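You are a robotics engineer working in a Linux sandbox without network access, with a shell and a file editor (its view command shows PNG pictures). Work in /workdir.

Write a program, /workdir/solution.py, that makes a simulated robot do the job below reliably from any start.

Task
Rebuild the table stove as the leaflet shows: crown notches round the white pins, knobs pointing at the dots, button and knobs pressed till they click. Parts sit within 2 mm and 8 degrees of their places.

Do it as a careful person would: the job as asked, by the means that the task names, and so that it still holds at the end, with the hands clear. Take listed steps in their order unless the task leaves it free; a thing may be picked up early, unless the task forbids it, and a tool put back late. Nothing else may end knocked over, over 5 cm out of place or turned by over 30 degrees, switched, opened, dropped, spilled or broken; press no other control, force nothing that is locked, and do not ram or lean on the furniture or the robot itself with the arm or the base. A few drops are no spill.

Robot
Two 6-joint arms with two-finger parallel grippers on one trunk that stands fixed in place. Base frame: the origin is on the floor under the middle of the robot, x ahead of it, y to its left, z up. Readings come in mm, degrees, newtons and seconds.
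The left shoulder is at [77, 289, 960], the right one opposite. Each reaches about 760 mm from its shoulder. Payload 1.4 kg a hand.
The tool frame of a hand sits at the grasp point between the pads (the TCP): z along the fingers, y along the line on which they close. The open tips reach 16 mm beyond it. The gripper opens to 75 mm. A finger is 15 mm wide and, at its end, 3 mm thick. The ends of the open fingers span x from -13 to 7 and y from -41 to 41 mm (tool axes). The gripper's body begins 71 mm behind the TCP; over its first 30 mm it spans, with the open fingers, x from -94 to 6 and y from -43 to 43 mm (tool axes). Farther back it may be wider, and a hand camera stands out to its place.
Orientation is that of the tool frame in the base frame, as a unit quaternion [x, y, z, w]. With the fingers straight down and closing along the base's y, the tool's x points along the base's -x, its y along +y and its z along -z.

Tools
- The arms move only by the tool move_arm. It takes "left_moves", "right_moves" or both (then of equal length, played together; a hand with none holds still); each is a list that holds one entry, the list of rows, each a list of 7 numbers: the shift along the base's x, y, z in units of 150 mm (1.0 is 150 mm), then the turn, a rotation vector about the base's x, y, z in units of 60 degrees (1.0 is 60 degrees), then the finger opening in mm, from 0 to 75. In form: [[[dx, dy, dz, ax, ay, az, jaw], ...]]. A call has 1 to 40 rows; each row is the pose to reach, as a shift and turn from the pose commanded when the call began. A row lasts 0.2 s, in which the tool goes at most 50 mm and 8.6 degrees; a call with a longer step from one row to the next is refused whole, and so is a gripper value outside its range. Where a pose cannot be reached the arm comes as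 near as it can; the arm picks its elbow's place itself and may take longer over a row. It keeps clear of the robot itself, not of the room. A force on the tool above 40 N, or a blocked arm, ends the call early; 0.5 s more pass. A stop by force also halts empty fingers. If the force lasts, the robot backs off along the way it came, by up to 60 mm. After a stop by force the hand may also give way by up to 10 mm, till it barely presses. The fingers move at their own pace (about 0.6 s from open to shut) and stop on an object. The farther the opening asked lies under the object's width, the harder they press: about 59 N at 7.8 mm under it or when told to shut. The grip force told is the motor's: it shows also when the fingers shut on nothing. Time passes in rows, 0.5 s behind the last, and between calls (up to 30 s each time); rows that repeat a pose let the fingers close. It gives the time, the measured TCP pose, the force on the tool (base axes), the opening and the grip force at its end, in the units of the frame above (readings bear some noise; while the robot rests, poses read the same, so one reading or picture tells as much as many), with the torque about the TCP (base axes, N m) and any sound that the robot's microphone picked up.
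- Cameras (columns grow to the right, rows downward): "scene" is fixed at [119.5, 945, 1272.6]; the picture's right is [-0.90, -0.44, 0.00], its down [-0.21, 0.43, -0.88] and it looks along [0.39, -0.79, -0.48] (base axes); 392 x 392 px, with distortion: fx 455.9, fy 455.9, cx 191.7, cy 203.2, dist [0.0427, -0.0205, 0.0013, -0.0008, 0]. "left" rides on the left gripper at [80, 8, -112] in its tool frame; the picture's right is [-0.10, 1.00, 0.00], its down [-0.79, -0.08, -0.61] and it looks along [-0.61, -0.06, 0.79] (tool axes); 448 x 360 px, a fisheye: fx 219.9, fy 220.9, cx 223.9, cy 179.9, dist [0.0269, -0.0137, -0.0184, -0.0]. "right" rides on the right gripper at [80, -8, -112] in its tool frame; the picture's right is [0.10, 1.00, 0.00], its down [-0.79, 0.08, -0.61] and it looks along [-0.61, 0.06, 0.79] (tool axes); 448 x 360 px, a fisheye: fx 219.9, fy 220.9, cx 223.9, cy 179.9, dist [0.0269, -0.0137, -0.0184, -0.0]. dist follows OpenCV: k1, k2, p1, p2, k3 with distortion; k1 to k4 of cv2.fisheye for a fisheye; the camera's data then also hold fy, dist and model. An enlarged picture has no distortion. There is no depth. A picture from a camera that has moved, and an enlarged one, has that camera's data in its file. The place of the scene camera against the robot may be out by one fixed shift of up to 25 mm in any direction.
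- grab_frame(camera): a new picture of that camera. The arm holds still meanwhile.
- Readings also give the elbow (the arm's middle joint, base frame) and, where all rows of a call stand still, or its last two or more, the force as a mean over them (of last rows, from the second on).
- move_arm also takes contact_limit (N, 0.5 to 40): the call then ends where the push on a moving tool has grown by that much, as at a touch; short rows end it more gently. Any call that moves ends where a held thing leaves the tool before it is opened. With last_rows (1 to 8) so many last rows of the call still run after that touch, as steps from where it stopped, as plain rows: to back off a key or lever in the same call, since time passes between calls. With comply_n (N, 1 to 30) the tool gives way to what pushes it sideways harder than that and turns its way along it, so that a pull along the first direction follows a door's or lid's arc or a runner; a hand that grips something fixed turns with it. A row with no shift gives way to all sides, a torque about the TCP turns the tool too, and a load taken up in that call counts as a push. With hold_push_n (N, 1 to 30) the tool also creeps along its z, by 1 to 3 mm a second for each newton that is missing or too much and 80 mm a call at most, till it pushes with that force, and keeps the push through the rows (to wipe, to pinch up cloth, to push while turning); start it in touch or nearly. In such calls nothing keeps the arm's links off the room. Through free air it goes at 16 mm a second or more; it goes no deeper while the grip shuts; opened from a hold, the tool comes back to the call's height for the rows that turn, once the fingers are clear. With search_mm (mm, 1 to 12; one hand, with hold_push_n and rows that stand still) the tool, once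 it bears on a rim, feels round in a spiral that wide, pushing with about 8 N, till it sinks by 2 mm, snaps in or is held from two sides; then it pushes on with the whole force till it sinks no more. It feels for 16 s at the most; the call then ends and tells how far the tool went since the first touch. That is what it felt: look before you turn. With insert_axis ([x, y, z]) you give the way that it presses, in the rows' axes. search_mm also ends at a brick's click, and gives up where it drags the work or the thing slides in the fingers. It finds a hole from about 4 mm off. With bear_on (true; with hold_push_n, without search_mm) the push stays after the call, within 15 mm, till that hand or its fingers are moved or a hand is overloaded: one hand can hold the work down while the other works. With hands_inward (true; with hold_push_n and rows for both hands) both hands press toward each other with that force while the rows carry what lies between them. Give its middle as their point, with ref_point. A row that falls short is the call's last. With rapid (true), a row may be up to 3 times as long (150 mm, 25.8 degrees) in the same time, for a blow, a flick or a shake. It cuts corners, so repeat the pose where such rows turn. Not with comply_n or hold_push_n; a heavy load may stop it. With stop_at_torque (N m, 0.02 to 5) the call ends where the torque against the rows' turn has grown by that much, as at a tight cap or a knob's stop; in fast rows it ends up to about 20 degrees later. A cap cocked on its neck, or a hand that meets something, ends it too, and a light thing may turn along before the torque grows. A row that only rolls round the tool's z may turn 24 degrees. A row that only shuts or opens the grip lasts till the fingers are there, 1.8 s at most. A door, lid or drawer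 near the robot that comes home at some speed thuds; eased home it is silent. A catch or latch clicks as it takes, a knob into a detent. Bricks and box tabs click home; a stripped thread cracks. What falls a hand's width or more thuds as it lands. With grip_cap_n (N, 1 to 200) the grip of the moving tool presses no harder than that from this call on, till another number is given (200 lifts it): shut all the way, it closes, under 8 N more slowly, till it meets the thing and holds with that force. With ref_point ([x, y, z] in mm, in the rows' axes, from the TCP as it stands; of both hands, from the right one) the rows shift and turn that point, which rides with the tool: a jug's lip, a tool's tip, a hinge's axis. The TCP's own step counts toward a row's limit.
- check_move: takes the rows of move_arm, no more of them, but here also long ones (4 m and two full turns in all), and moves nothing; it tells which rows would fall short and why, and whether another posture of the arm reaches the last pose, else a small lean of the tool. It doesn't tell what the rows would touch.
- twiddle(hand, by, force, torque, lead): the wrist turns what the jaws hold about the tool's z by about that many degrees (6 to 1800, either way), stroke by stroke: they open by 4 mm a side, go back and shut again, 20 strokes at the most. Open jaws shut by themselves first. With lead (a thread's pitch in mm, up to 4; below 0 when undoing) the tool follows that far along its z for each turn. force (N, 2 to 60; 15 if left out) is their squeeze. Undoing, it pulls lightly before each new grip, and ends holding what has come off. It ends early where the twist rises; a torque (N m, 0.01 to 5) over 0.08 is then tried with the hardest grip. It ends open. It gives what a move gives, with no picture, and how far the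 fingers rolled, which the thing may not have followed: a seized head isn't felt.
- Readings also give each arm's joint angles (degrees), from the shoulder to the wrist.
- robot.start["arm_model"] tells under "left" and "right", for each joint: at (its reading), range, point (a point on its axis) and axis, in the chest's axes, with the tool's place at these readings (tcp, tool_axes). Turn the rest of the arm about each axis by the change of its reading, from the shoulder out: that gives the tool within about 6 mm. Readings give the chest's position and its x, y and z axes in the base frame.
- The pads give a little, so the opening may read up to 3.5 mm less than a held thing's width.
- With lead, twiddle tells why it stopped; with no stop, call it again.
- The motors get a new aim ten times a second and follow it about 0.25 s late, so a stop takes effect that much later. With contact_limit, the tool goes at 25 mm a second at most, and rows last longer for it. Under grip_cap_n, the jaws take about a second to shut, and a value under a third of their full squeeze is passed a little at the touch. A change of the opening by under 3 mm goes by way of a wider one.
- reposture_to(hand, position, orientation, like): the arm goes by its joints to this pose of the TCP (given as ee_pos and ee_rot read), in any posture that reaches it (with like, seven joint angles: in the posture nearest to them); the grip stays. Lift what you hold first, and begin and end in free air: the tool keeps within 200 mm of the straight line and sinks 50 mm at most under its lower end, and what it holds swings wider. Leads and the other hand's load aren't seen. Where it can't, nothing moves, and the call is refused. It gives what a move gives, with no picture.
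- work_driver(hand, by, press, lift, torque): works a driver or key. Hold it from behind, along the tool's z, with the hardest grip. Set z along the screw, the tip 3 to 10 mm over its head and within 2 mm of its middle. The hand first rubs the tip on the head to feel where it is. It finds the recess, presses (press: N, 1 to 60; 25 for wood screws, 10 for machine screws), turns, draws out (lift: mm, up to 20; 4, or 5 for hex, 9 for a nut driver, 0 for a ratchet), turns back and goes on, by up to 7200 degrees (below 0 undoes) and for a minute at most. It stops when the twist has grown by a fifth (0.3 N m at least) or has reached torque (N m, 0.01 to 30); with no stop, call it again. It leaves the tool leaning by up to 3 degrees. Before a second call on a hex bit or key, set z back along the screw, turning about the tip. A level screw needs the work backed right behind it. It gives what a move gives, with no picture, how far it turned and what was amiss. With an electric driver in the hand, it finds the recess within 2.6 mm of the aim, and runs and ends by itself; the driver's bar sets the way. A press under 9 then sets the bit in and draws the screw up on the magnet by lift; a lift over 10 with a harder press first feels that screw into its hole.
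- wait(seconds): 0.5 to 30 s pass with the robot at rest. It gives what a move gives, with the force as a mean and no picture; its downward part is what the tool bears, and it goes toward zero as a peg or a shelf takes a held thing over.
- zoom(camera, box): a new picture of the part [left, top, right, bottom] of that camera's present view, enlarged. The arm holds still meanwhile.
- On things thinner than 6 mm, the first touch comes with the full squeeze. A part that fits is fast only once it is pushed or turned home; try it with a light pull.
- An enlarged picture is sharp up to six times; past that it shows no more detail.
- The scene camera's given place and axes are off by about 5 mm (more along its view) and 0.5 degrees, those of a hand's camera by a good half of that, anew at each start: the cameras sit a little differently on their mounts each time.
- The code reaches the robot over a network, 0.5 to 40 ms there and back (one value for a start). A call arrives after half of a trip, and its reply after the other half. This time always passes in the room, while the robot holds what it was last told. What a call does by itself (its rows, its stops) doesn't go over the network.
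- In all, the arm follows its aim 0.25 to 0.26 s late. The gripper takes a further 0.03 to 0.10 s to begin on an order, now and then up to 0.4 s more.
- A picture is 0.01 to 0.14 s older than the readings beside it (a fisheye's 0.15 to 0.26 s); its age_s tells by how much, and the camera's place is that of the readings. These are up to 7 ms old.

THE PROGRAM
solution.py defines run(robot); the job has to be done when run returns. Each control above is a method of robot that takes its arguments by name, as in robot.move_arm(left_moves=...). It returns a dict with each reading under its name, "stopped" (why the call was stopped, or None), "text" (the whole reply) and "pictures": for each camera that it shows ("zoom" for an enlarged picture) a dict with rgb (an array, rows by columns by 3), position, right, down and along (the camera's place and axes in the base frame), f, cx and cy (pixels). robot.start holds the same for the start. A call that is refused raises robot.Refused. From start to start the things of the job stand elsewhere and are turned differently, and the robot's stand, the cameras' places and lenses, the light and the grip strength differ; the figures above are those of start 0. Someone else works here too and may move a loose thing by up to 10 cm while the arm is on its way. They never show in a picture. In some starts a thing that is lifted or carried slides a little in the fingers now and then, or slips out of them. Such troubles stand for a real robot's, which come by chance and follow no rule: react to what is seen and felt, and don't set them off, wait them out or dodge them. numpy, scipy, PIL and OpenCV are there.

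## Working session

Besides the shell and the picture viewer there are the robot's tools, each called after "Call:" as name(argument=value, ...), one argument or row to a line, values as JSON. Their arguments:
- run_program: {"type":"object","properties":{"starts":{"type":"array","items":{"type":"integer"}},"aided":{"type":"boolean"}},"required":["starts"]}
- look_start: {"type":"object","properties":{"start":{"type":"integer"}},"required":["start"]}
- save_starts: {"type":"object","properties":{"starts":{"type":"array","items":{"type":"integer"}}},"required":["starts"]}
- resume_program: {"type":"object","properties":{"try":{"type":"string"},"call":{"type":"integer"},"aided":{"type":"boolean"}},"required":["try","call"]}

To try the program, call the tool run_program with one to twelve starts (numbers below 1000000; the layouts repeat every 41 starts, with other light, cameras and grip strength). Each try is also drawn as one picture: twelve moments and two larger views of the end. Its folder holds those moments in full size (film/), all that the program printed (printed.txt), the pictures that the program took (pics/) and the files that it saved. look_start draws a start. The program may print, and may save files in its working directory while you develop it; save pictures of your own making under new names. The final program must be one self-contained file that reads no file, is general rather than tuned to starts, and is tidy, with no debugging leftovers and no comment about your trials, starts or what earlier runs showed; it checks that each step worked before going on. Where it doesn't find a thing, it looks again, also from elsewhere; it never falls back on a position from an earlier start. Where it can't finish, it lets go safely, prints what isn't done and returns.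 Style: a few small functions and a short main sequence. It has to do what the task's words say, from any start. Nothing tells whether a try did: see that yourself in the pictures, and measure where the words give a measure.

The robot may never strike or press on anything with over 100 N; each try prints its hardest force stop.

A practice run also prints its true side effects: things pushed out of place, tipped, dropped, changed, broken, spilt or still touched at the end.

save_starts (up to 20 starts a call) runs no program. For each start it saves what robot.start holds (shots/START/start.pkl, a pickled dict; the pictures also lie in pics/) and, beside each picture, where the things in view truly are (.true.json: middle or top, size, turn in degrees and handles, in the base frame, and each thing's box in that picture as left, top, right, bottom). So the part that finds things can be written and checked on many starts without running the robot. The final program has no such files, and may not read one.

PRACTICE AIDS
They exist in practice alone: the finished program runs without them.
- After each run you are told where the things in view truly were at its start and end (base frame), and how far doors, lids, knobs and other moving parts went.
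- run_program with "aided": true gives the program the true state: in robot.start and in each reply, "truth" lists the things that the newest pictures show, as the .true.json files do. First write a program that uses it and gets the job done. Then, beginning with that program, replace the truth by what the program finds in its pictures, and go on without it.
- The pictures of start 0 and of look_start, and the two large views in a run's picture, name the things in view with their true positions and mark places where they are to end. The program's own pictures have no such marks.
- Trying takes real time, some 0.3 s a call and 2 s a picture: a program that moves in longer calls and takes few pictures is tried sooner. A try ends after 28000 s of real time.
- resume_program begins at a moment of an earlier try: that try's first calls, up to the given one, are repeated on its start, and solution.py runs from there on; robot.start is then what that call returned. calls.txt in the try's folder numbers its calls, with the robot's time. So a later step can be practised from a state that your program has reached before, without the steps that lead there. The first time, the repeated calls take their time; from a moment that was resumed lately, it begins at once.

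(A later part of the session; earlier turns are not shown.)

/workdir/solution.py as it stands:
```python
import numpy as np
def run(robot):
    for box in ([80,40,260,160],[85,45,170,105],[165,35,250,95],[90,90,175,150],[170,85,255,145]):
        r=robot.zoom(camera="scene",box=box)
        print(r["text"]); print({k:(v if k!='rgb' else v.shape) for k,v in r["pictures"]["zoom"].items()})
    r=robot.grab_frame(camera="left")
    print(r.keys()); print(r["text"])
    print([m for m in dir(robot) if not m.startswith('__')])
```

View /workdir/v/m.png

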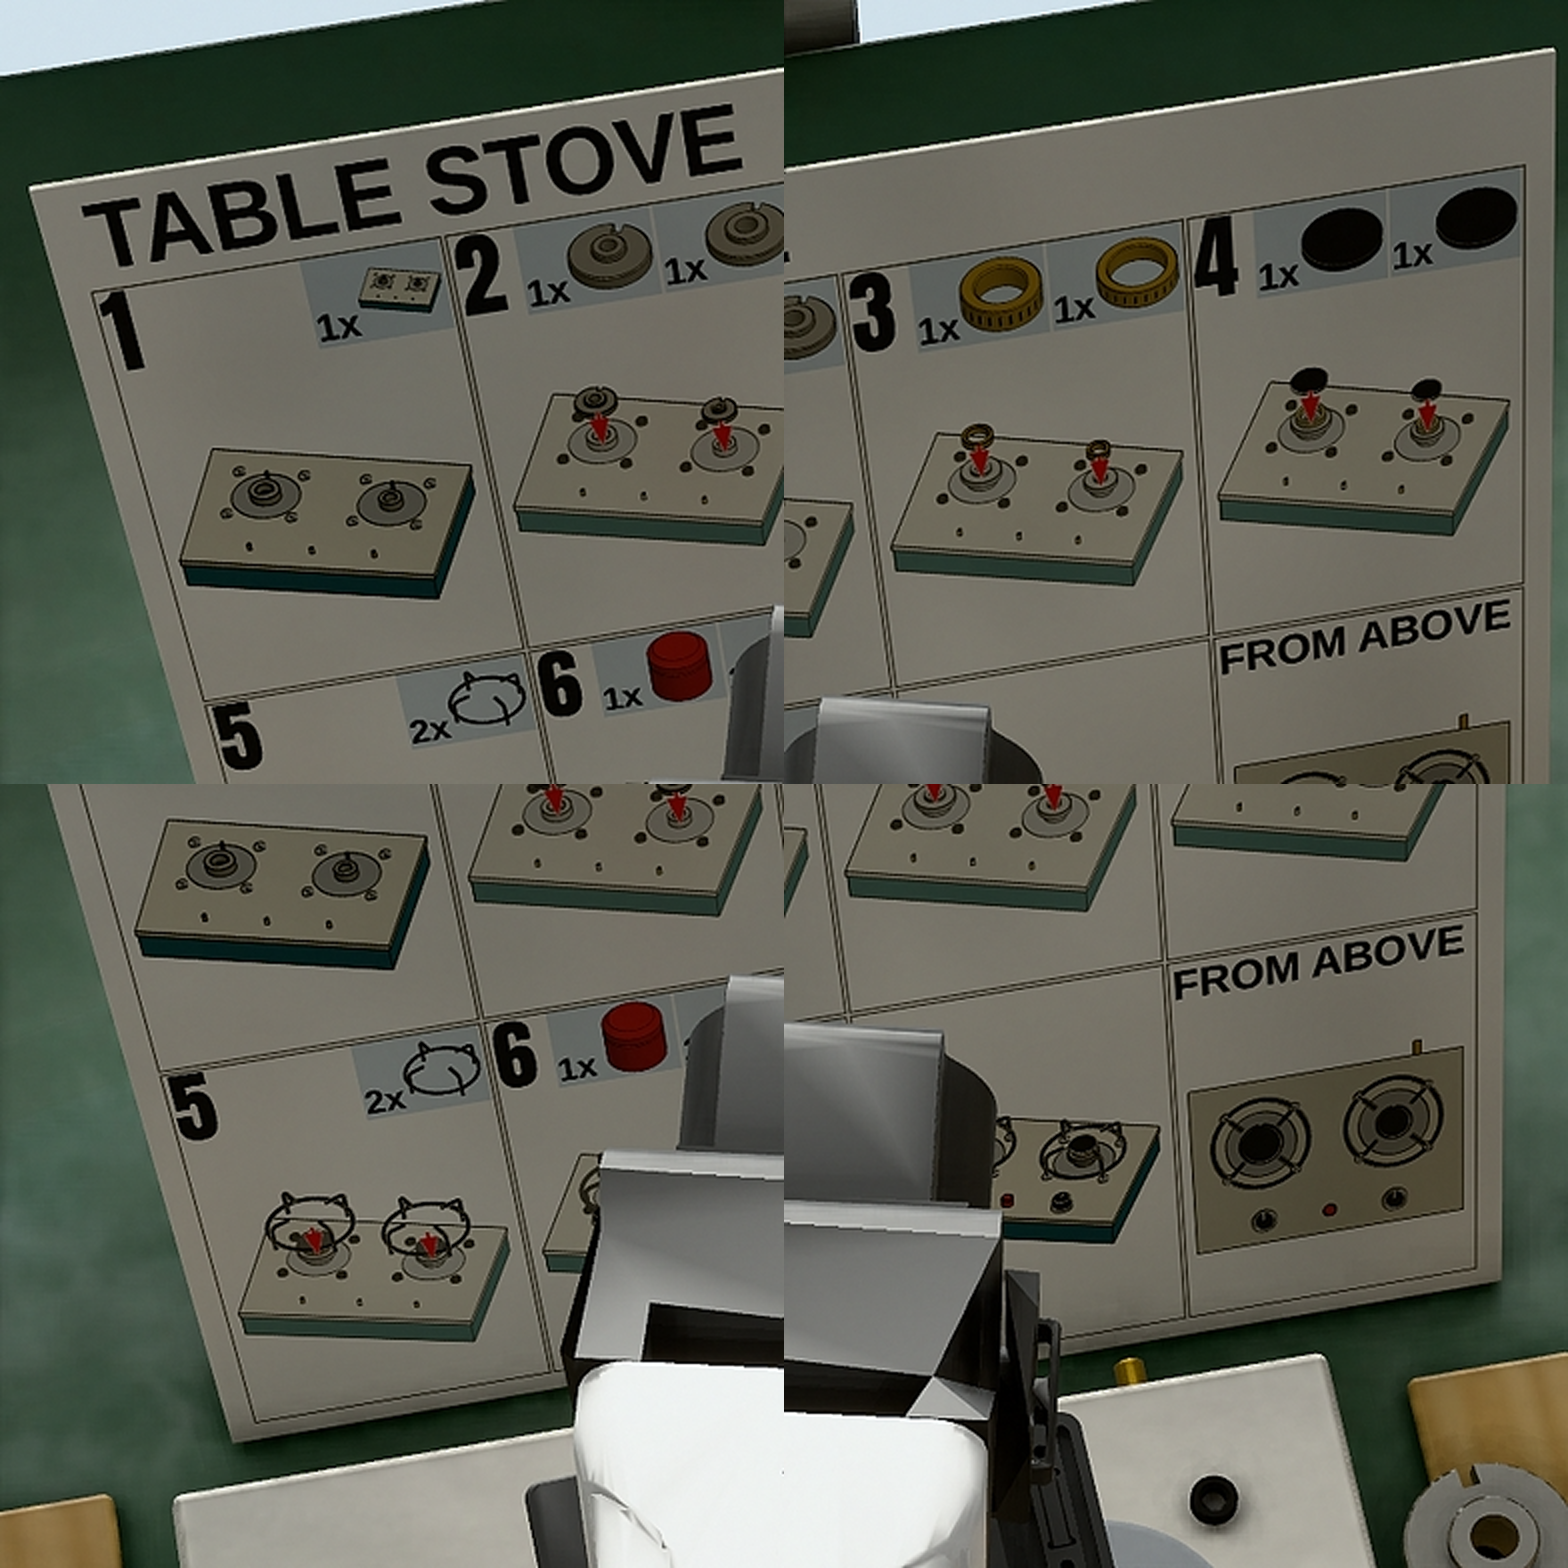

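View /workdir/runs/003_start11/film.png

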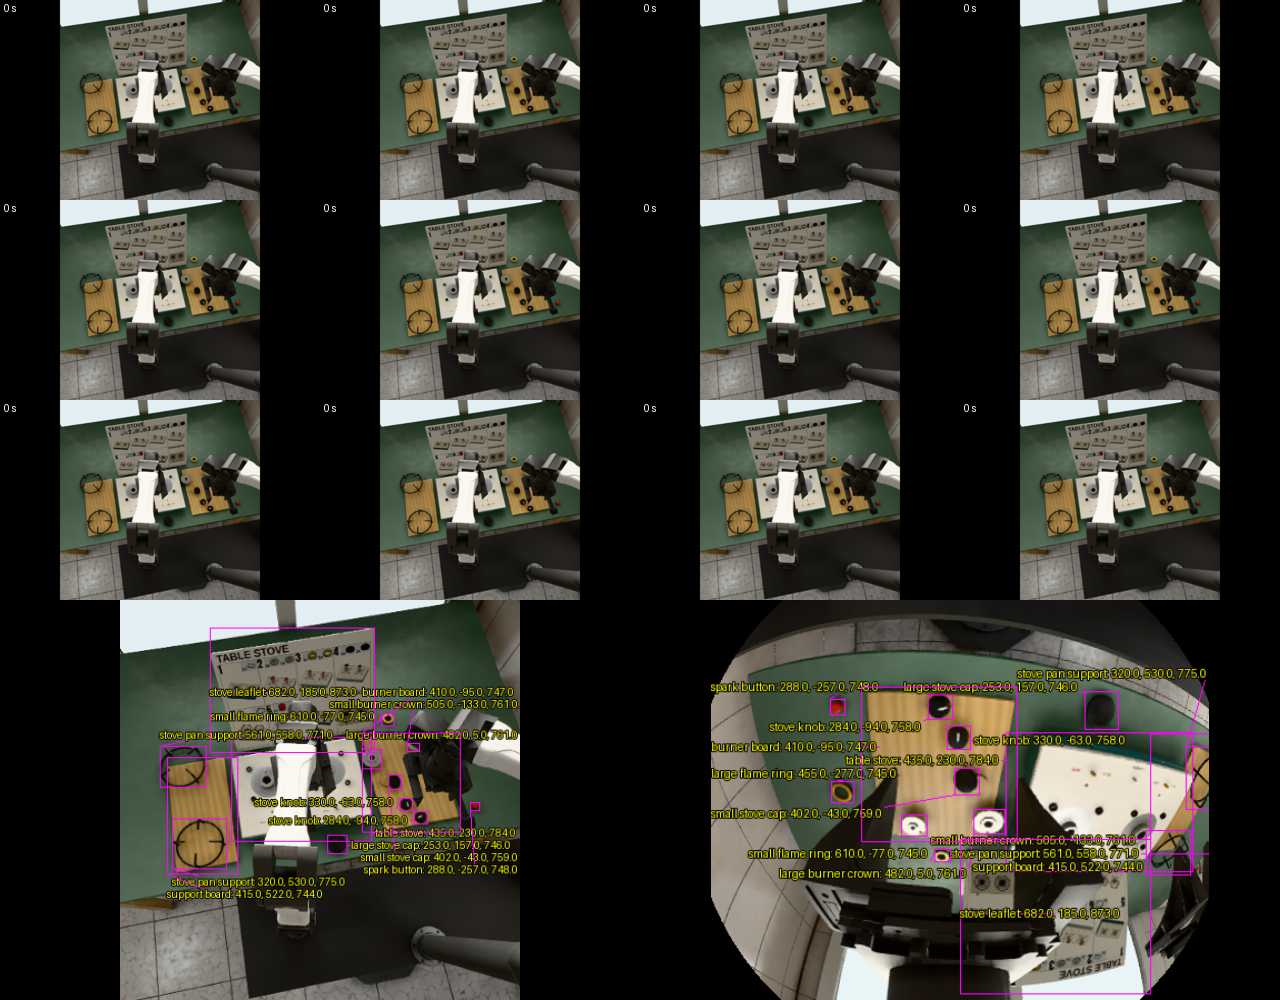

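```bash
cd /workdir; mkdir -p dev; cat > dev/explib.py <<'EOF'
import numpy as np, pickle, time
import cv2
from scipy.spatial.transform import Rotation as Rot
np.set_printoptions(precision=2, suppress=True, linewidth=160)
DOWN=np.array([[-1.,0,0],[0,1,0],[0,0,-1]])
def rz(a): return Rot.from_euler('z',a,degrees=True).as_matrix()
def ry(a): return Rot.from_euler('y',a,degrees=True).as_matrix()
def rx(a): return Rot.from_euler('x',a,degrees=True).as_matrix()
def tool(yaw,tilt=0): return rz(yaw)@ry(-tilt)@DOWN
LOG=[]
class Arm:
    def __init__(s,robot,side):
        s.robot=robot; s.side=side; s.take(robot.start); s.cp=s.p.copy(); s.cR=s.R.copy(); s.jaw=75
    def take(s,r):
        s.r=r
        s.p=np.array(r[s.side+'_ee_pos']); s.R=Rot.from_quat(r[s.side+'_ee_rot']).as_matrix()
        s.F=np.array(r[s.side+'_contact_force']); s.gap=r[s.side+'_finger_gap']; s.q=np.array(r[s.side+'_joint angles'])
    def go(s,p=None,R=None,jaw=None,step=40,turn=8,hold=1,**kw):
        p=s.cp if p is None else np.array(p,float); R=s.cR if R is None else R
        if jaw is not None: s.jaw=jaw
        d=p-s.cp; w=Rot.from_matrix(R@s.cR.T).as_rotvec(degrees=True)
        n=int(max(1,np.ceil(np.linalg.norm(d)/step),np.ceil(np.linalg.norm(w)/turn)))
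        rows=[[*map(float,d*min(i/n,1)/150),*map(float,w*min(i/n,1)/60),float(s.jaw)] for i in range(1,n+1+hold)]
        r=s.robot.move_arm(**{s.side+'_moves':[rows]},**kw)
        s.take(r); s.cp=p.copy(); s.cR=R.copy()
        e=Rot.from_matrix(s.R@R.T).as_rotvec(degrees=True)
        print(s.side,'cmd',p,'err',s.p-p,e,'F',s.F,'q',s.q,'gap',s.gap,'stop',r['stopped'])
        if r['stopped']: print(r['text'])
        LOG.append(('move',s.side,p,R,{k:v for k,v in r.items() if k!='pictures'}))
        return r
    def pic(s,box=None,cam=None):
        cam=cam or s.side
        r=s.robot.grab_frame(camera=cam) if box is None else s.robot.zoom(camera=cam,box=box)
        P=list(r['pictures'].values())[0]
        LOG.append(('pic',cam,box,P,s.p.copy(),s.R.copy(),s.q.copy(),r.get('truth')))
        return P
def save():
    pickle.dump(LOG,open('log.pkl','wb'))
EOF
cat > dev/e1.py <<'EOF'
def run(robot):
    L=Arm(robot,'left'); R=Arm(robot,'right')
    T={t['name']:t for t in robot.start['truth']}
    c=np.array(T['table stove']['centre'])
    r=L.go([c[0]-20,c[1],960],DOWN)
    print(r['text']); print(r['pictures'].keys())
    L.pic(); L.pic([104,0,344,192]); 
    L.go([c[0]+10,c[1]+90,880],DOWN)
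    L.pic(); L.pic([164,60,284,156]); L.pic([164,0,284,96])
    L.go([c[0]+10,c[1]-90,880],DOWN)
    L.pic(); L.pic([164,60,284,156]); L.pic([164,0,284,96])
    L.go([c[0]-80,c[1]+90,860],DOWN)
    L.pic(); L.pic([164,60,284,156])
    L.go([c[0]-80,c[1],860],DOWN)
    L.pic(); L.pic([164,60,284,156])
    L.go([c[0]-60,c[1]+200,950],DOWN)
    for n in ['large burner crown','large flame ring','small stove cap','spark button','stove knob']:
        p=np.array(T[n]['centre'])
        R.go([p[0]-10,p[1],p[2]+70],DOWN)
        R.pic(); R.pic([164,50,284,146])
    save()
EOF
cat dev/explib.py dev/e1.py > solution.py
```

```text
(no output)
```

Call:
run_program(
  starts=[8],
  aided=true,
)

```text
start 8: the program ran to its end; ended at 18 s after 33 calls; force stops 0; side effects: none; picture: runs/004_start8/film.png
truly, at the start (base frame, mm): table stove middle [394.0, 135.0, 784.0], turned -86.0 degrees; large burner crown middle [479.0, -148.0, 761.0], turned -28.0 degrees; large flame ring middle [286.0, -366.0, 745.0], turned 78.0 degrees; large stove cap middle [502.0, -240.0, 754.0], turned 87.0 degrees; stove pan support middle [458.0, 544.0, 771.0], turned 94.0 degrees; small burner crown middle [463.0, -347.0, 753.0], turned -3.0 degrees; small flame ring middle [281.0, -92.0, 753.0], turned 14.0 degrees; small stove cap middle [327.0, -291.0, 754.0], turned 45.0 degrees; stove pan support middle [255.0, 464.0, 775.0], turned 82.0 degrees; stove knob middle [232.0, -121.0, 758.0], turned -15.0 degrees; stove knob middle [188.0, -208.0, 750.0], turned -77.0 degrees; spark button middle [238.0, -241.0, 756.0], turned -169.0 degrees; burner board middle [360.0, -195.0, 747.0], turned -90.0 degrees; stove leaflet middle [656.0, 118.0, 873.0],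 turned -90.0 degrees; support board middle [375.0, 447.0, 744.0], turned -92.0 degrees
truly, at the end (base frame, mm): table stove middle [394.0, 135.0, 784.0], turned -86.0 degrees; large burner crown middle [479.0, -148.0, 761.0], turned -28.0 degrees; large flame ring middle [286.0, -366.0, 745.0], turned 78.0 degrees; large stove cap middle [502.0, -240.0, 754.0], turned 87.0 degrees; stove pan support middle [458.0, 544.0, 771.0], turned 94.0 degrees; small burner crown middle [463.0, -347.0, 753.0], turned -3.0 degrees; small flame ring middle [281.0, -92.0, 753.0], turned 14.0 degrees; small stove cap middle [327.0, -291.0, 754.0], turned 45.0 degrees; stove pan support middle [255.0, 464.0, 775.0], turned 82.0 degrees; stove knob middle [232.0, -121.0, 758.0], turned -15.0 degrees; stove knob middle [188.0, -208.0, 750.0], turned -77.0 degrees; spark button middle [238.0, -241.0, 756.0], turned -169.0 degrees; burner board middle [360.0, -195.0, 747.0], turned -90.0 degrees; support board middle [375.0, 447.0, 744.0], turned -92.0 degrees; stove leaflet middle [656.0, 118.0, 873.0], turned -90.0 degrees
left cmd [374. 135. 960.] err [-1.2 -0.3  0.8] [0.11 0.   0.23] F [-2.1  1.2 -0.9] q [24.9 27.3  0.  75.  77.7 90.1 25.1] gap 74.9 stop None
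clock: 1.2
left_ee_pos: [372.8, 134.7, 960.8]
left_ee_rot: [-0.002, 1.0, 0.001, 0.0]
left_contact_force: [-2.1, 1.2, -0.9]
left_wrist_torque: [0.01, 0.0, 0.02]
left_finger_gap: 74.9
left_finger_force: 0.0
left_joint angles: [24.9, 27.3, 0.0, 75.0, 77.7, 90.1, 25.1]
left_elbow: [188.2, 242.9, 1192.3]
right_ee_pos: [301.4, -143.2, 988.2]
right_ee_rot: [-0.002, 1.0, 0.002, 0.001]
right_contact_force: [-0.7, 0.6, -0.4]
right_wrist_torque: [-0.01, 0.02, 0.01]
right_finger_gap: 75.0
right_finger_force: 0.0
right_joint angles: [28.7, 11.6, 0.0, 90.0, 78.3, 89.8, 28.5]
right_elbow: [119.6, -266.6, 1218.8]
left joints allow a turn about the tool's z of: [150.0, -90.0]
chest position: [-0.0, 0.1, 960.2]
chest axes: [[1.0, 0.0, 0.0], [0.0, 1.0, 0.0], [0.0, 0.0, 1.0]]
dict_keys([])
left cmd [404. 225. 880.] err [ 1.6 -1.2  2.6] [ 0.11 -0.23  0.23] F [ 0.2 -0.6 -0.2] q [11.1 30.1  0.  88.6 61.1 90.1 11.3] gap 74.9 stop None
left cmd [404.  45. 880.] err [ 0.1 -2.8 -0.6] [-0.11 -0.11 -0.11] F [-1.8  2.3  0.3] q [33.6 47.3  0.  60.9 71.7 90.  33.5] gap 74.9 stop None
left cmd [314. 225. 860.] err [-1.4 -1.3  0.3] [ 0.11 -0.11  0.23] F [ 0.8 -0.4  0.3] q [ 14.5  13.6   0.  117.6  48.8  90.1  14.7] gap 74.9 stop None
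left cmd [314. 135. 860.] err [ 1.3  0.1 -0.3] [-0.11 -0.34 -0.11] F [-2.   0.2 -0.9] q [ 28.9  20.5   0.  108.4  50.8  90.   28.8] gap 74.9 stop None
left cmd [334. 335. 950.] err [ 0.4  0.5 -1.1] [ 0.23 -0.23  0.23] F [ 0.1 -0.5  0.4] q [ -6.3  10.6   0.  100.   69.1  90.2  -6.1] gap 74.9 stop None
right cmd [ 469. -148.  831.] err [ 0.3 -2.3 -1.3] [ 0.11 -0.34  0.11] F [-2.4 -0.8 -0.4] q [18.3 52.3  0.  63.2 64.1 90.  18.2] gap 75.0 stop None
right cmd [ 276. -366.  815.] err [0.4 0.2 0.9] [-0.34  0.23 -0.11] F [ 1.8 -0.2 -1.1] q [-14.   12.2   0.  131.5  36.4  90.3 -14. ] gap 75.0 stop None
right cmd [ 317. -291.  824.] err [ 2.2  0.1 -0.4] [ 0.   -0.34  0.34] F [-0.5  0.   0.2] q [  1.8  17.1   0.  122.6  40.   90.    1.5] gap 75.0 stop None
right cmd [ 228. -241.  826.] err [ 0.4 -0.4  0.2] [0.23 0.11 0.23] F [ 1.1  0.  -0.4] q [ 15.3   0.8   0.  141.7  37.6  89.8  15.1] gap 75.0 stop None
right cmd [ 178. -208.  820.] err [ 0.  -0.4 -1.3] [0.34 0.11 0.34] F [0.6 0.2 0.6] q [ 29.2  -5.5   0.  149.9  35.7  89.7  28.9] gap 75.0 stop None
```

```bash
cd /workdir; ls runs/004_start8 runs/004_start8/pics; cat > dev/mont.py <<'EOF'
import cv2,numpy as np,sys,glob
def mont(ims,out,cols=3,scale=1.0,labels=None):
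    ims=[cv2.resize(i,None,fx=scale,fy=scale,interpolation=cv2.INTER_CUBIC if scale>1 else cv2.INTER_AREA) if scale!=1 else i.copy() for i in ims]
    H=max(i.shape[0] for i in ims);W=max(i.shape[1] for i in ims)
    rows=(len(ims)+cols-1)//cols
    m=np.zeros((rows*H,cols*W,3),np.uint8)
    for k,i in enumerate(ims):
        if labels: cv2.putText(i,labels[k],(4,14),cv2.FONT_HERSHEY_SIMPLEX,0.45,(0,255,255),1)
        m[k//cols*H:k//cols*H+i.shape[0],k%cols*W:k%cols*W+i.shape[1]]=i
    cv2.imwrite(out,m)
if __name__=='__main__':
    cols=int(sys.argv[1]); sc=float(sys.argv[2]); fs=sys.argv[3:]
    mont([cv2.imread(f) for f in fs],'/workdir/v/m.png',cols,sc,[f.split('/')[-1][:-4] for f in fs])
EOF
python3 dev/mont.py 3 1.15 $(ls runs/004_start8/pics/*.png | sed -n 4,15p); for f in $(ls runs/004_start8/pics/*.json | sed -n 4,8p); do cat $f; echo; done
```

```text
runs/004_start8:
calls.txt
film
film.png
log.pkl
pics
printed.txt
solution.py

runs/004_start8/pics:
000_left.json
000_left.png
000_right.json
000_right.png
000_scene.json
000_scene.png
002_left.json
002_left.png
003_zoom.json
003_zoom.png
005_left.json
005_left.png
006_zoom.json
006_zoom.png
007_zoom.json
007_zoom.png
009_left.json
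009_left.png
010_zoom.json
010_zoom.png
011_zoom.json
011_zoom.png
014_left.json
014_left.png
015_zoom.json
015_zoom.png
017_left.json
017_left.png
018_zoom.json
018_zoom.png
022_right.json
022_right.png
023_zoom.json
023_zoom.png
025_right.json
025_right.png
026_zoom.json
026_zoom.png
028_right.json
028_right.png
029_zoom.json
029_zoom.png
031_right.json
031_right.png
033_zoom.json
033_zoom.png
035_right.json
035_right.png
036_zoom.json
036_zoom.png
{"position": [292.4, 142.4, 1072.7], "right": [0.0925, 0.9958, -0.0003], "down": [0.788, -0.0731, 0.6113], "along": [0.6087, -0.0569, -0.7914], "f": 219.9, "cx": 223.9, "cy": 179.9, "fy": 220.9, "dist": [0.0269, -0.0137, -0.0184, -0.0], "model": "fisheye", "age_s": 0.211}
{"position": [292.4, 142.4, 1072.7], "right": [0.0925, 0.9958, -0.0003], "down": [0.788, -0.0731, 0.6113], "along": [0.6087, -0.0569, -0.7914], "f": 267.7, "cx": 223.6, "cy": 382.9, "age_s": 0.197}
{"position": [324.8, 231.6, 994.4], "right": [0.0925, 0.9957, 0.0007], "down": [0.7854, -0.0734, 0.6146], "along": [0.6121, -0.0563, -0.7887], "f": 219.9, "cx": 223.9, "cy": 179.9, "fy": 220.9, "dist": [0.0269, -0.0137, -0.0184, -0.0], "model": "fisheye", "age_s": 0.192}
{"position": [324.8, 231.6, 994.4], "right": [0.0925, 0.9957, 0.0007], "down": [0.7854, -0.0734, 0.6146], "along": [0.6121, -0.0563, -0.7887], "f": 723.8, "cx": 223.6, "cy": 486.0, "age_s": 0.202}
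{"position": [324.8, 231.6, 994.4], "right": [0.0925, 0.9957, 0.0007], "down": [0.7854, -0.0734, 0.6146], "along": [0.6121, -0.0563, -0.7887], "f": 613.4, "cx": 223.4, "cy": 680.0, "age_s": 0.189}
```

View /workdir/v/m.png

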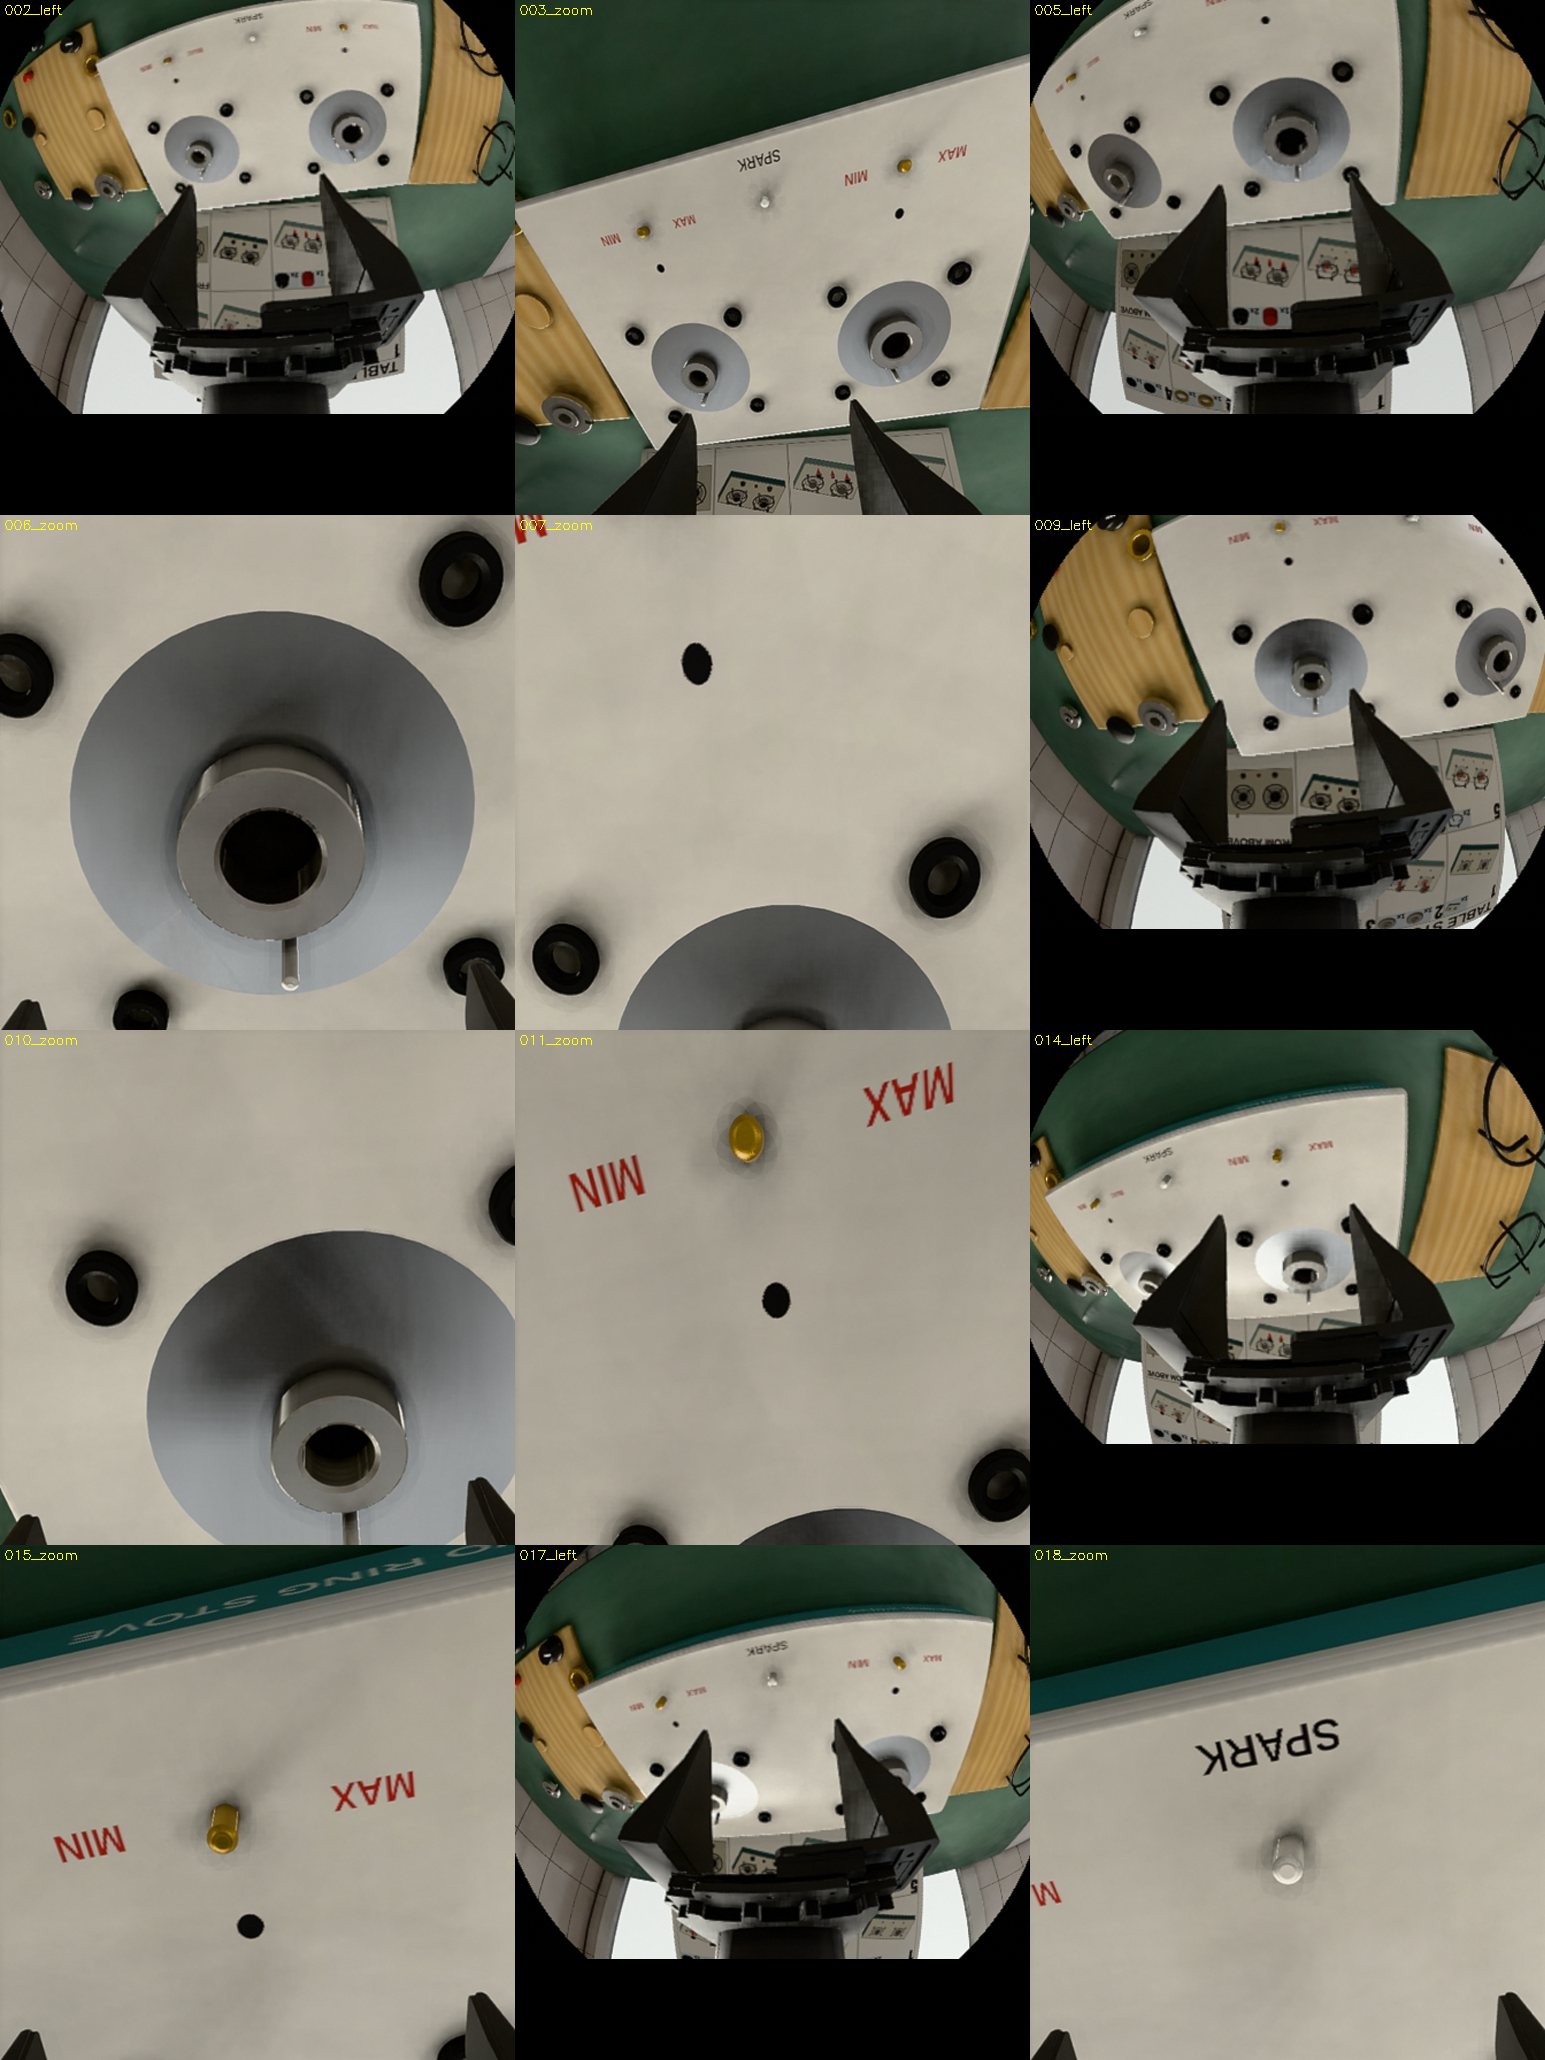

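```bash
cd /workdir; python3 dev/mont.py 4 0.9 $(ls runs/004_start8/pics/*.png | sed -n 16,25p)
```

```text
(no output)
```

View /workdir/v/m.png

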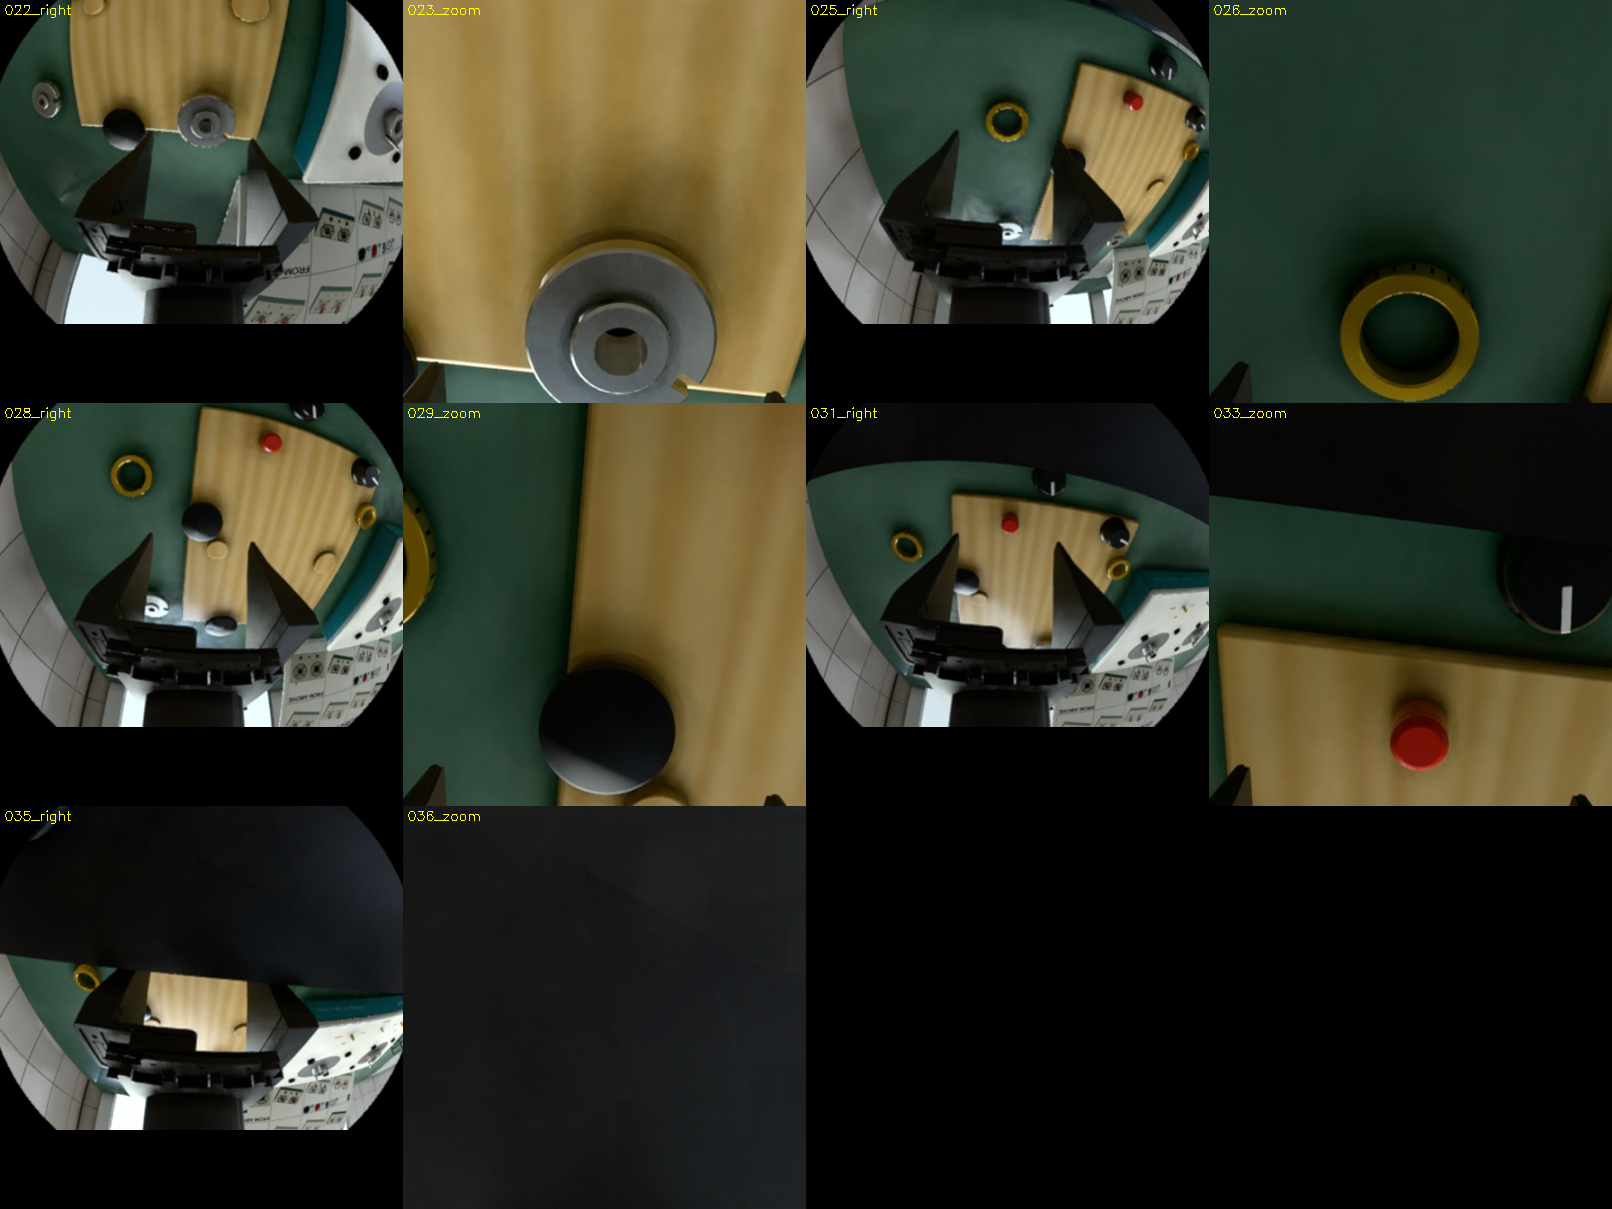

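```bash
cd /workdir; cat > dev/lay.py <<'EOF'
import json,numpy as np
def layout(s):
    T={}
    for c in ['scene','left','right']:
        for t in json.load(open(f'/workdir/shots/{s}/pics/000_{c}.true.json'))['things']:
            T[(t['name'],tuple(t['centre']))]=t
    return [T[k] for k in sorted(T)]
if __name__=='__main__':
    ab={'large burner crown':'LC','small burner crown':'SC','large flame ring':'LR','small flame ring':'SR','large stove cap':'LK','small stove cap':'SK','stove knob':'KN','spark button':'BT','stove pan support':'PS'}
    for s in range(20):
        L=layout(s); o=f'{s:2d} '
        st=[t for t in L if t['name']=='table stove'][0]
        c=np.array(st['centre'][:2])
        def d(p): return int(np.hypot(p[0]-60,p[1]-300)),int(np.hypot(p[0]-60,p[1]+300))
        o+=f"stove {c} {st['yaw']} Lb{d(c+[35,88])} Sb{d(c+[35,-88])} | "
        for t in L:
            if t['name'] in ab:
                dl,dr=d(t['centre']); o+=f"{ab[t['name']]}:{dl if ab[t['name']]=='PS' else dr}"+(f"/t{t['tilt']}" if t['tilt']>1 else '')+' '
        print(o, len([t for t in L if t['name'] in ab]))
    for n in ab:
        P=np.array([t['centre'] for s in range(20) for t in layout(s) if t['name']==n]); print(n,P.min(0),P.max(0))
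    for n in ['stove leaflet','burner board','support board']:
        print(n,[(s,[int(a-b) for a,b in zip(t['centre'][:2],[u for u in layout(s) if u['name']=='table stove'][0]['centre'])],t['yaw']) for s in range(20) for t in layout(s) if t['name']==n])
EOF
python3 dev/lay.py
```

```text
 0 stove [561. 148.] -90.0 Lb(539, 758) Sb(587, 645) | LC:625 LR:340/t12 LK:519 SC:600 SR:351/t17 SK:699 BT:451 KN:366 KN:475 PS:452/t5 PS:632/t5  11
 1 stove [436. 181.] -89.0 Lb(412, 701) Sb(460, 568) | LC:498 LR:396 LK:302 SC:479 SR:400 SK:304 BT:328/t87 KN:251 KN:363 PS:384/t5 PS:543/t5  11
 2 stove [502. 239.] -90.0 Lb(477, 787) Sb(499, 656) | LC:606 LR:659 LK:468 SC:535 SR:439 SK:398 BT:251 KN:355/t21 KN:336 PS:337/t12 PS:608/t5  11
 3 stove [429.  86.] -86.0 Lb(423, 622) Sb(504, 502) | LC:527/t32 LR:311 LK:340 SC:418 SR:439 SK:286 BT:261 KN:170 KN:227 PS:275/t4 PS:473/t5  11
 4 stove [535.  80.] -90.0 Lb(526, 692) Sb(595, 587) | LC:563 LR:376 LK:353 SC:525 SR:300 SK:418 BT:410 KN:296/t21 KN:416 PS:344 PS:602/t5  11
 5 stove [384. 242.] -90.0 Lb(360, 725) Sb(387, 578) | LC:516 LR:411 LK:470 SC:445 SR:449 SK:239/t6 BT:279 KN:289 KN:360 PS:309 PS:480/t5  11
 6 stove [565. 139.] -91.0 Lb(544, 754) Sb(594, 644) | LC:619 LR:373 LK:633/t4 SC:543 SR:437 SK:323 BT:501 KN:427 KN:474 PS:426/t4 PS:669  11
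 7 stove [504. 177.] -92.0 Lb(480, 740) Sb(523, 617) | LC:541 LR:644 LK:401 SC:448 SR:673 SK:260/t6 BT:475 KN:344/t20 KN:367 PS:425/t5 PS:582/t5  11
 8 stove [394. 135.] -86.0 Lb(376, 640) Sb(447, 506) | LC:445 LR:235 LK:446 SC:405 SR:303 SK:267 BT:187 KN:157 KN:248 PS:254 PS:466/t5  11
 9 stove [559. 128.] -90.0 Lb(540, 742) Sb(593, 633) | LC:604 LR:359 LK:486 SC:565 SR:279 SK:524 BT:353 KN:417 KN:427 PS:332 PS:549/t5  11
10 stove [463. 177.] -87.0 Lb(439, 714) Sb(486, 585) | LR:596 LK:334 SC:528 SR:329 SK:287 BT:372 KN:250 KN:418 PS:329 PS:548/t5  10
11 stove [435. 230.] -90.0 Lb(410, 741) Sb(439, 602) | LC:520 LR:395 LK:496 SC:475 SR:593 SK:427/t31 BT:232 KN:304 KN:359 PS:347 PS:563/t4  11
12 stove [431. 132.] -93.0 Lb(413, 659) Sb(479, 532) | LC:483 LR:564 LK:219/t4 SC:436 SR:570 SK:350 BT:219 KN:301 KN:288 PS:387 PS:568/t5  11
13 stove [557. 165.] -90.0 Lb(534, 767) Sb(576, 652) | LC:552 LR:541/t16 LK:457/t24 SC:668 SR:477 SK:386/t27 BT:293 KN:431 KN:408 PS:395 PS:649/t5  11
14 stove [443. 187.] -92.0 Lb(418, 710) Sb(463, 577) | LC:561 LR:223 LK:190 SC:691 SR:385 SK:408/t6 BT:347 KN:332 KN:382 PS:355/t4 PS:514  11
15 stove [353. 128.] -91.0 Lb(338, 611) Sb(418, 472) | LC:381 LR:464/t14 LK:225 SC:387 SR:158/t28 SK:185/t6 BT:257 KN:290 KN:268 PS:317/t5 PS:452  11
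16 stove [486. 122.] -87.0 Lb(469, 687) Sb(532, 569) | LC:558 LR:372 LK:368 SC:496 SR:471 SK:237 BT:282 KN:310 KN:359 PS:366/t5 PS:550/t5  11
17 stove [485. 130.] -90.0 Lb(467, 692) Sb(527, 573) | LC:522 LR:365 LK:256/t23 SC:524 SR:491 SK:421 BT:319 KN:258 KN:381 PS:373/t5 PS:573/t5  11
18 stove [522. 185.] 91.0 Lb(497, 758) Sb(536, 636) | LC:560 LR:330/t11 LK:474/t2 SC:554 SR:535 SK:686 BT:494 KN:277 KN:413 PS:430/t5 PS:606/t5  11
19 stove [554. 185.] -178.0 Lb(529, 779) Sb(566, 661) | LC:616 LR:485 LK:528 SC:619 SR:365/t29 SK:696 BT:418 KN:363 KN:414 PS:431/t5 PS:651/t5  11
large burner crown [ 400. -234.  753.] [662.   5. 761.]
small burner crown [ 432. -411.  753.] [ 735. -115.  761.]
large flame ring [ 280. -447.  745.] [707. -29. 753.]
small flame ring [ 212. -381.  745.] [723.  79. 753.]
large stove cap [ 184. -338.  746.] [693. 157. 754.]
small stove cap [ 205. -315.  746.] [747.  27. 759.]
stove knob [ 188. -265.  750.] [522. -31. 758.]
spark button [ 238. -380.  748.] [ 555. -220.  756.]
stove pan support [245. 370. 770.] [706. 601. 775.]
stove leaflet [(1, [251, -14], -90.0), (5, [272, -22], -87.0), (8, [262, -17], -90.0), (11, [247, -45], -90.0), (15, [302, -45], -93.0)]
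burner board [(0, [-1, -343], -90.0), (1, [-26, -326], -90.0), (2, [-42, -334], -90.0), (3, [-19, -331], -90.0), (4, [-25, -325], -90.0), (5, [-23, -334], -92.0), (6, [-5, -334], -90.0), (7, [-44, -322], -90.0), (8, [-34, -330], -90.0), (9, [-49, -323], -90.0), (10, [-3, -322], -90.0), (11, [-25, -325], -90.0), (12, [-21, -327], -90.0), (13, [-47, -310], -90.0), (14, [-33, -332], -90.0), (15, [7, -323], -90.0), (16, [-26, -317], -90.0), (17, [-25, -325], -90.0), (18, [-12, -330], -90.0), (19, [0, -374], -93.0)]
support board [(1, [-12, 297], -90.0), (3, [-26, 306], -94.0), (5, [-37, 304], -97.0), (7, [-31, 303], -90.0), (8, [-19, 312], -92.0), (10, [-3, 303], -90.0), (11, [-20, 292], -90.0), (14, [-29, 298], -92.0), (16, [-32, 292], -89.0)]
```

Call:
save_starts(
  starts=[20,21,22,23,24,25,26,27,28,29,30],
)

```text
shots/20: start.pkl, pics/000_scene.true.json, pics/000_right.true.json, pics/000_left.true.json
shots/21: start.pkl, pics/000_scene.true.json, pics/000_right.true.json, pics/000_left.true.json
shots/22: start.pkl, pics/000_scene.true.json, pics/000_right.true.json, pics/000_left.true.json
shots/23: start.pkl, pics/000_scene.true.json, pics/000_right.true.json, pics/000_left.true.json
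shots/24: start.pkl, pics/000_scene.true.json, pics/000_right.true.json, pics/000_left.true.json
shots/25: start.pkl, pics/000_scene.true.json, pics/000_right.true.json, pics/000_left.true.json
shots/26: start.pkl, pics/000_scene.true.json, pics/000_right.true.json, pics/000_left.true.json
shots/27: start.pkl, pics/000_scene.true.json, pics/000_right.true.json, pics/000_left.true.json
shots/28: start.pkl, pics/000_scene.true.json, pics/000_right.true.json, pics/000_left.true.json
shots/29: start.pkl, pics/000_scene.true.json, pics/000_right.true.json, pics/000_left.true.json
shots/30: start.pkl, pics/000_scene.true.json, pics/000_right.true.json, pics/000_left.true.json
```

```bash
cd /workdir; python3 - <<'EOF'
import cv2,numpy as np,sys
sys.path.insert(0,'dev')
from mont import mont
S=[13,15,18,19,20,21,22,23,24,25,26,27,28,29,30]
mont([cv2.imread(f'shots/{s}/pics/000_scene.png') for s in S],'v/m.png',4,1.0,[str(s) for s in S])
EOF
sed -i 's/range(20)/range(31)/g' dev/lay.py; python3 dev/lay.py | tail -23
```

```text
20 stove [499. 144.] -89.0 Lb(478, 712) Sb(533, 592) | LC:579 LR:258 LK:306 SC:668 SR:411 SK:412/t6 BT:334 KN:304/t29 KN:404 PS:405/t5 PS:609/t5  11
21 stove [488.  78.] -87.0 Lb(482, 656) Sb(557, 546) | LC:530 LR:533 LK:373 SC:493 SR:640 SK:267 BT:360 KN:235 KN:249 PS:307/t5 PS:512  11
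22 stove [435. 230.] -90.0 Lb(410, 741) Sb(439, 602) | LC:485 LR:414 LK:575 SC:481 SR:410 SK:560 BT:353 KN:249 KN:326 PS:327/t5 PS:530  11
23 stove [420. 178.] 85.0 Lb(396, 690) Sb(447, 555) | LC:549 LR:338 LK:505 SC:613 SR:314/t16 SK:477/t27 BT:279 KN:297 KN:378 PS:404/t5 PS:605/t5  11
24 stove [578. 193.] -91.0 Lb(553, 802) Sb(586, 685) | LR:666/t21 LK:449 SC:670 SR:492 SK:475 BT:366 KN:372 KN:412 PS:420/t5 PS:611  10
25 stove [600. 125.] -91.0 Lb(581, 770) Sb(632, 666) | LC:545 LR:345/t15 LK:561 SC:561 SR:524 SK:370 BT:411 KN:358 KN:433 PS:401 PS:664/t4  11
26 stove [485. 130.] -90.0 Lb(467, 692) Sb(527, 573) | LC:507 LR:241/t13 LK:443/t29 SC:664 SR:335/t21 SK:583 BT:281 KN:312 KN:378 PS:353/t5 PS:480  11
27 stove [429. 181.] -88.0 Lb(405, 697) Sb(453, 563) | LC:552 LR:447 LK:353 SC:434 SR:227/t20 SK:242/t6 BT:279 KN:290 KN:437/t88 PS:312/t5 PS:588/t5  11
28 stove [493. 280.] -91.0 Lb(472, 815) Sb(480, 679) | LC:597 LR:295/t16 LK:505/t2 SC:593 SR:522 SK:634 BT:373 KN:434 KN:431 PS:447/t4 PS:650/t4  11
29 stove [477. 226.] -90.0 Lb(452, 762) Sb(480, 629) | LC:538 LR:265 LK:419 SC:574 SR:635 SK:434 BT:296 KN:285 KN:427 PS:373 PS:602/t4  11
30 stove [509. 237.] 86.0 Lb(484, 790) Sb(507, 660) | LC:554 LR:528 LK:316/t20 SC:515 SR:352 SK:684 BT:427 KN:445 KN:510 PS:518/t5 PS:658/t5  11
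large burner crown [ 400. -234.  753.] [662.  27. 761.]
small burner crown [ 432. -414.  753.] [ 735. -115.  761.]
large flame ring [ 256. -447.  745.] [709.  65. 753.]
small flame ring [ 212. -381.  745.] [723. 153. 753.]
large stove cap [ 184. -338.  746.] [693. 241. 760.]
small stove cap [ 205. -315.  746.] [747.  27. 759.]
stove knob [ 188. -323.  750.] [522.  47. 758.]
spark button [ 238. -383.  748.] [ 555. -145.  756.]
stove pan support [245. 370. 770.] [706. 650. 775.]
stove leaflet [(1, [251, -14], -90.0), (5, [272, -22], -87.0), (8, [262, -17], -90.0), (11, [247, -45], -90.0), (15, [302, -45], -93.0), (22, [270, -17], -88.0)]
burner board [(0, [-1, -343], -90.0), (1, [-26, -326], -90.0), (2, [-42, -334], -90.0), (3, [-19, -331], -90.0), (4, [-25, -325], -90.0), (5, [-23, -334], -92.0), (6, [-5, -334], -90.0), (7, [-44, -322], -90.0), (8, [-34, -330], -90.0), (9, [-49, -323], -90.0), (10, [-3, -322], -90.0), (11, [-25, -325], -90.0), (12, [-21, -327], -90.0), (13, [-47, -310], -90.0), (14, [-33, -332], -90.0), (15, [7, -323], -90.0), (16, [-26, -317], -90.0), (17, [-25, -325], -90.0), (18, [-12, -330], -90.0), (19, [0, -374], -93.0), (20, [-39, -339], -90.0), (21, [-28, -323], -90.0), (22, [-25, -325], -90.0), (23, [40, -323], -90.0), (26, [-25, -325], -90.0), (27, [-19, -326], -90.0), (28, [-33, -325], -90.0), (29, [-17, -321], -90.0), (30, [1, -332], -90.0)]
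support board [(1, [-12, 297], -90.0), (3, [-26, 306], -94.0), (5, [-37, 304], -97.0), (7, [-31, 303], -90.0), (8, [-19, 312], -92.0), (10, [-3, 303], -90.0), (11, [-20, 292], -90.0), (14, [-29, 298], -92.0), (16, [-32, 292], -89.0), (21, [-40, 303], -90.0), (22, [-16, 312], -84.0), (23, [40, 302], -90.0), (28, [-29, 288], -88.0), (30, [-13, 308], -87.0)]
```

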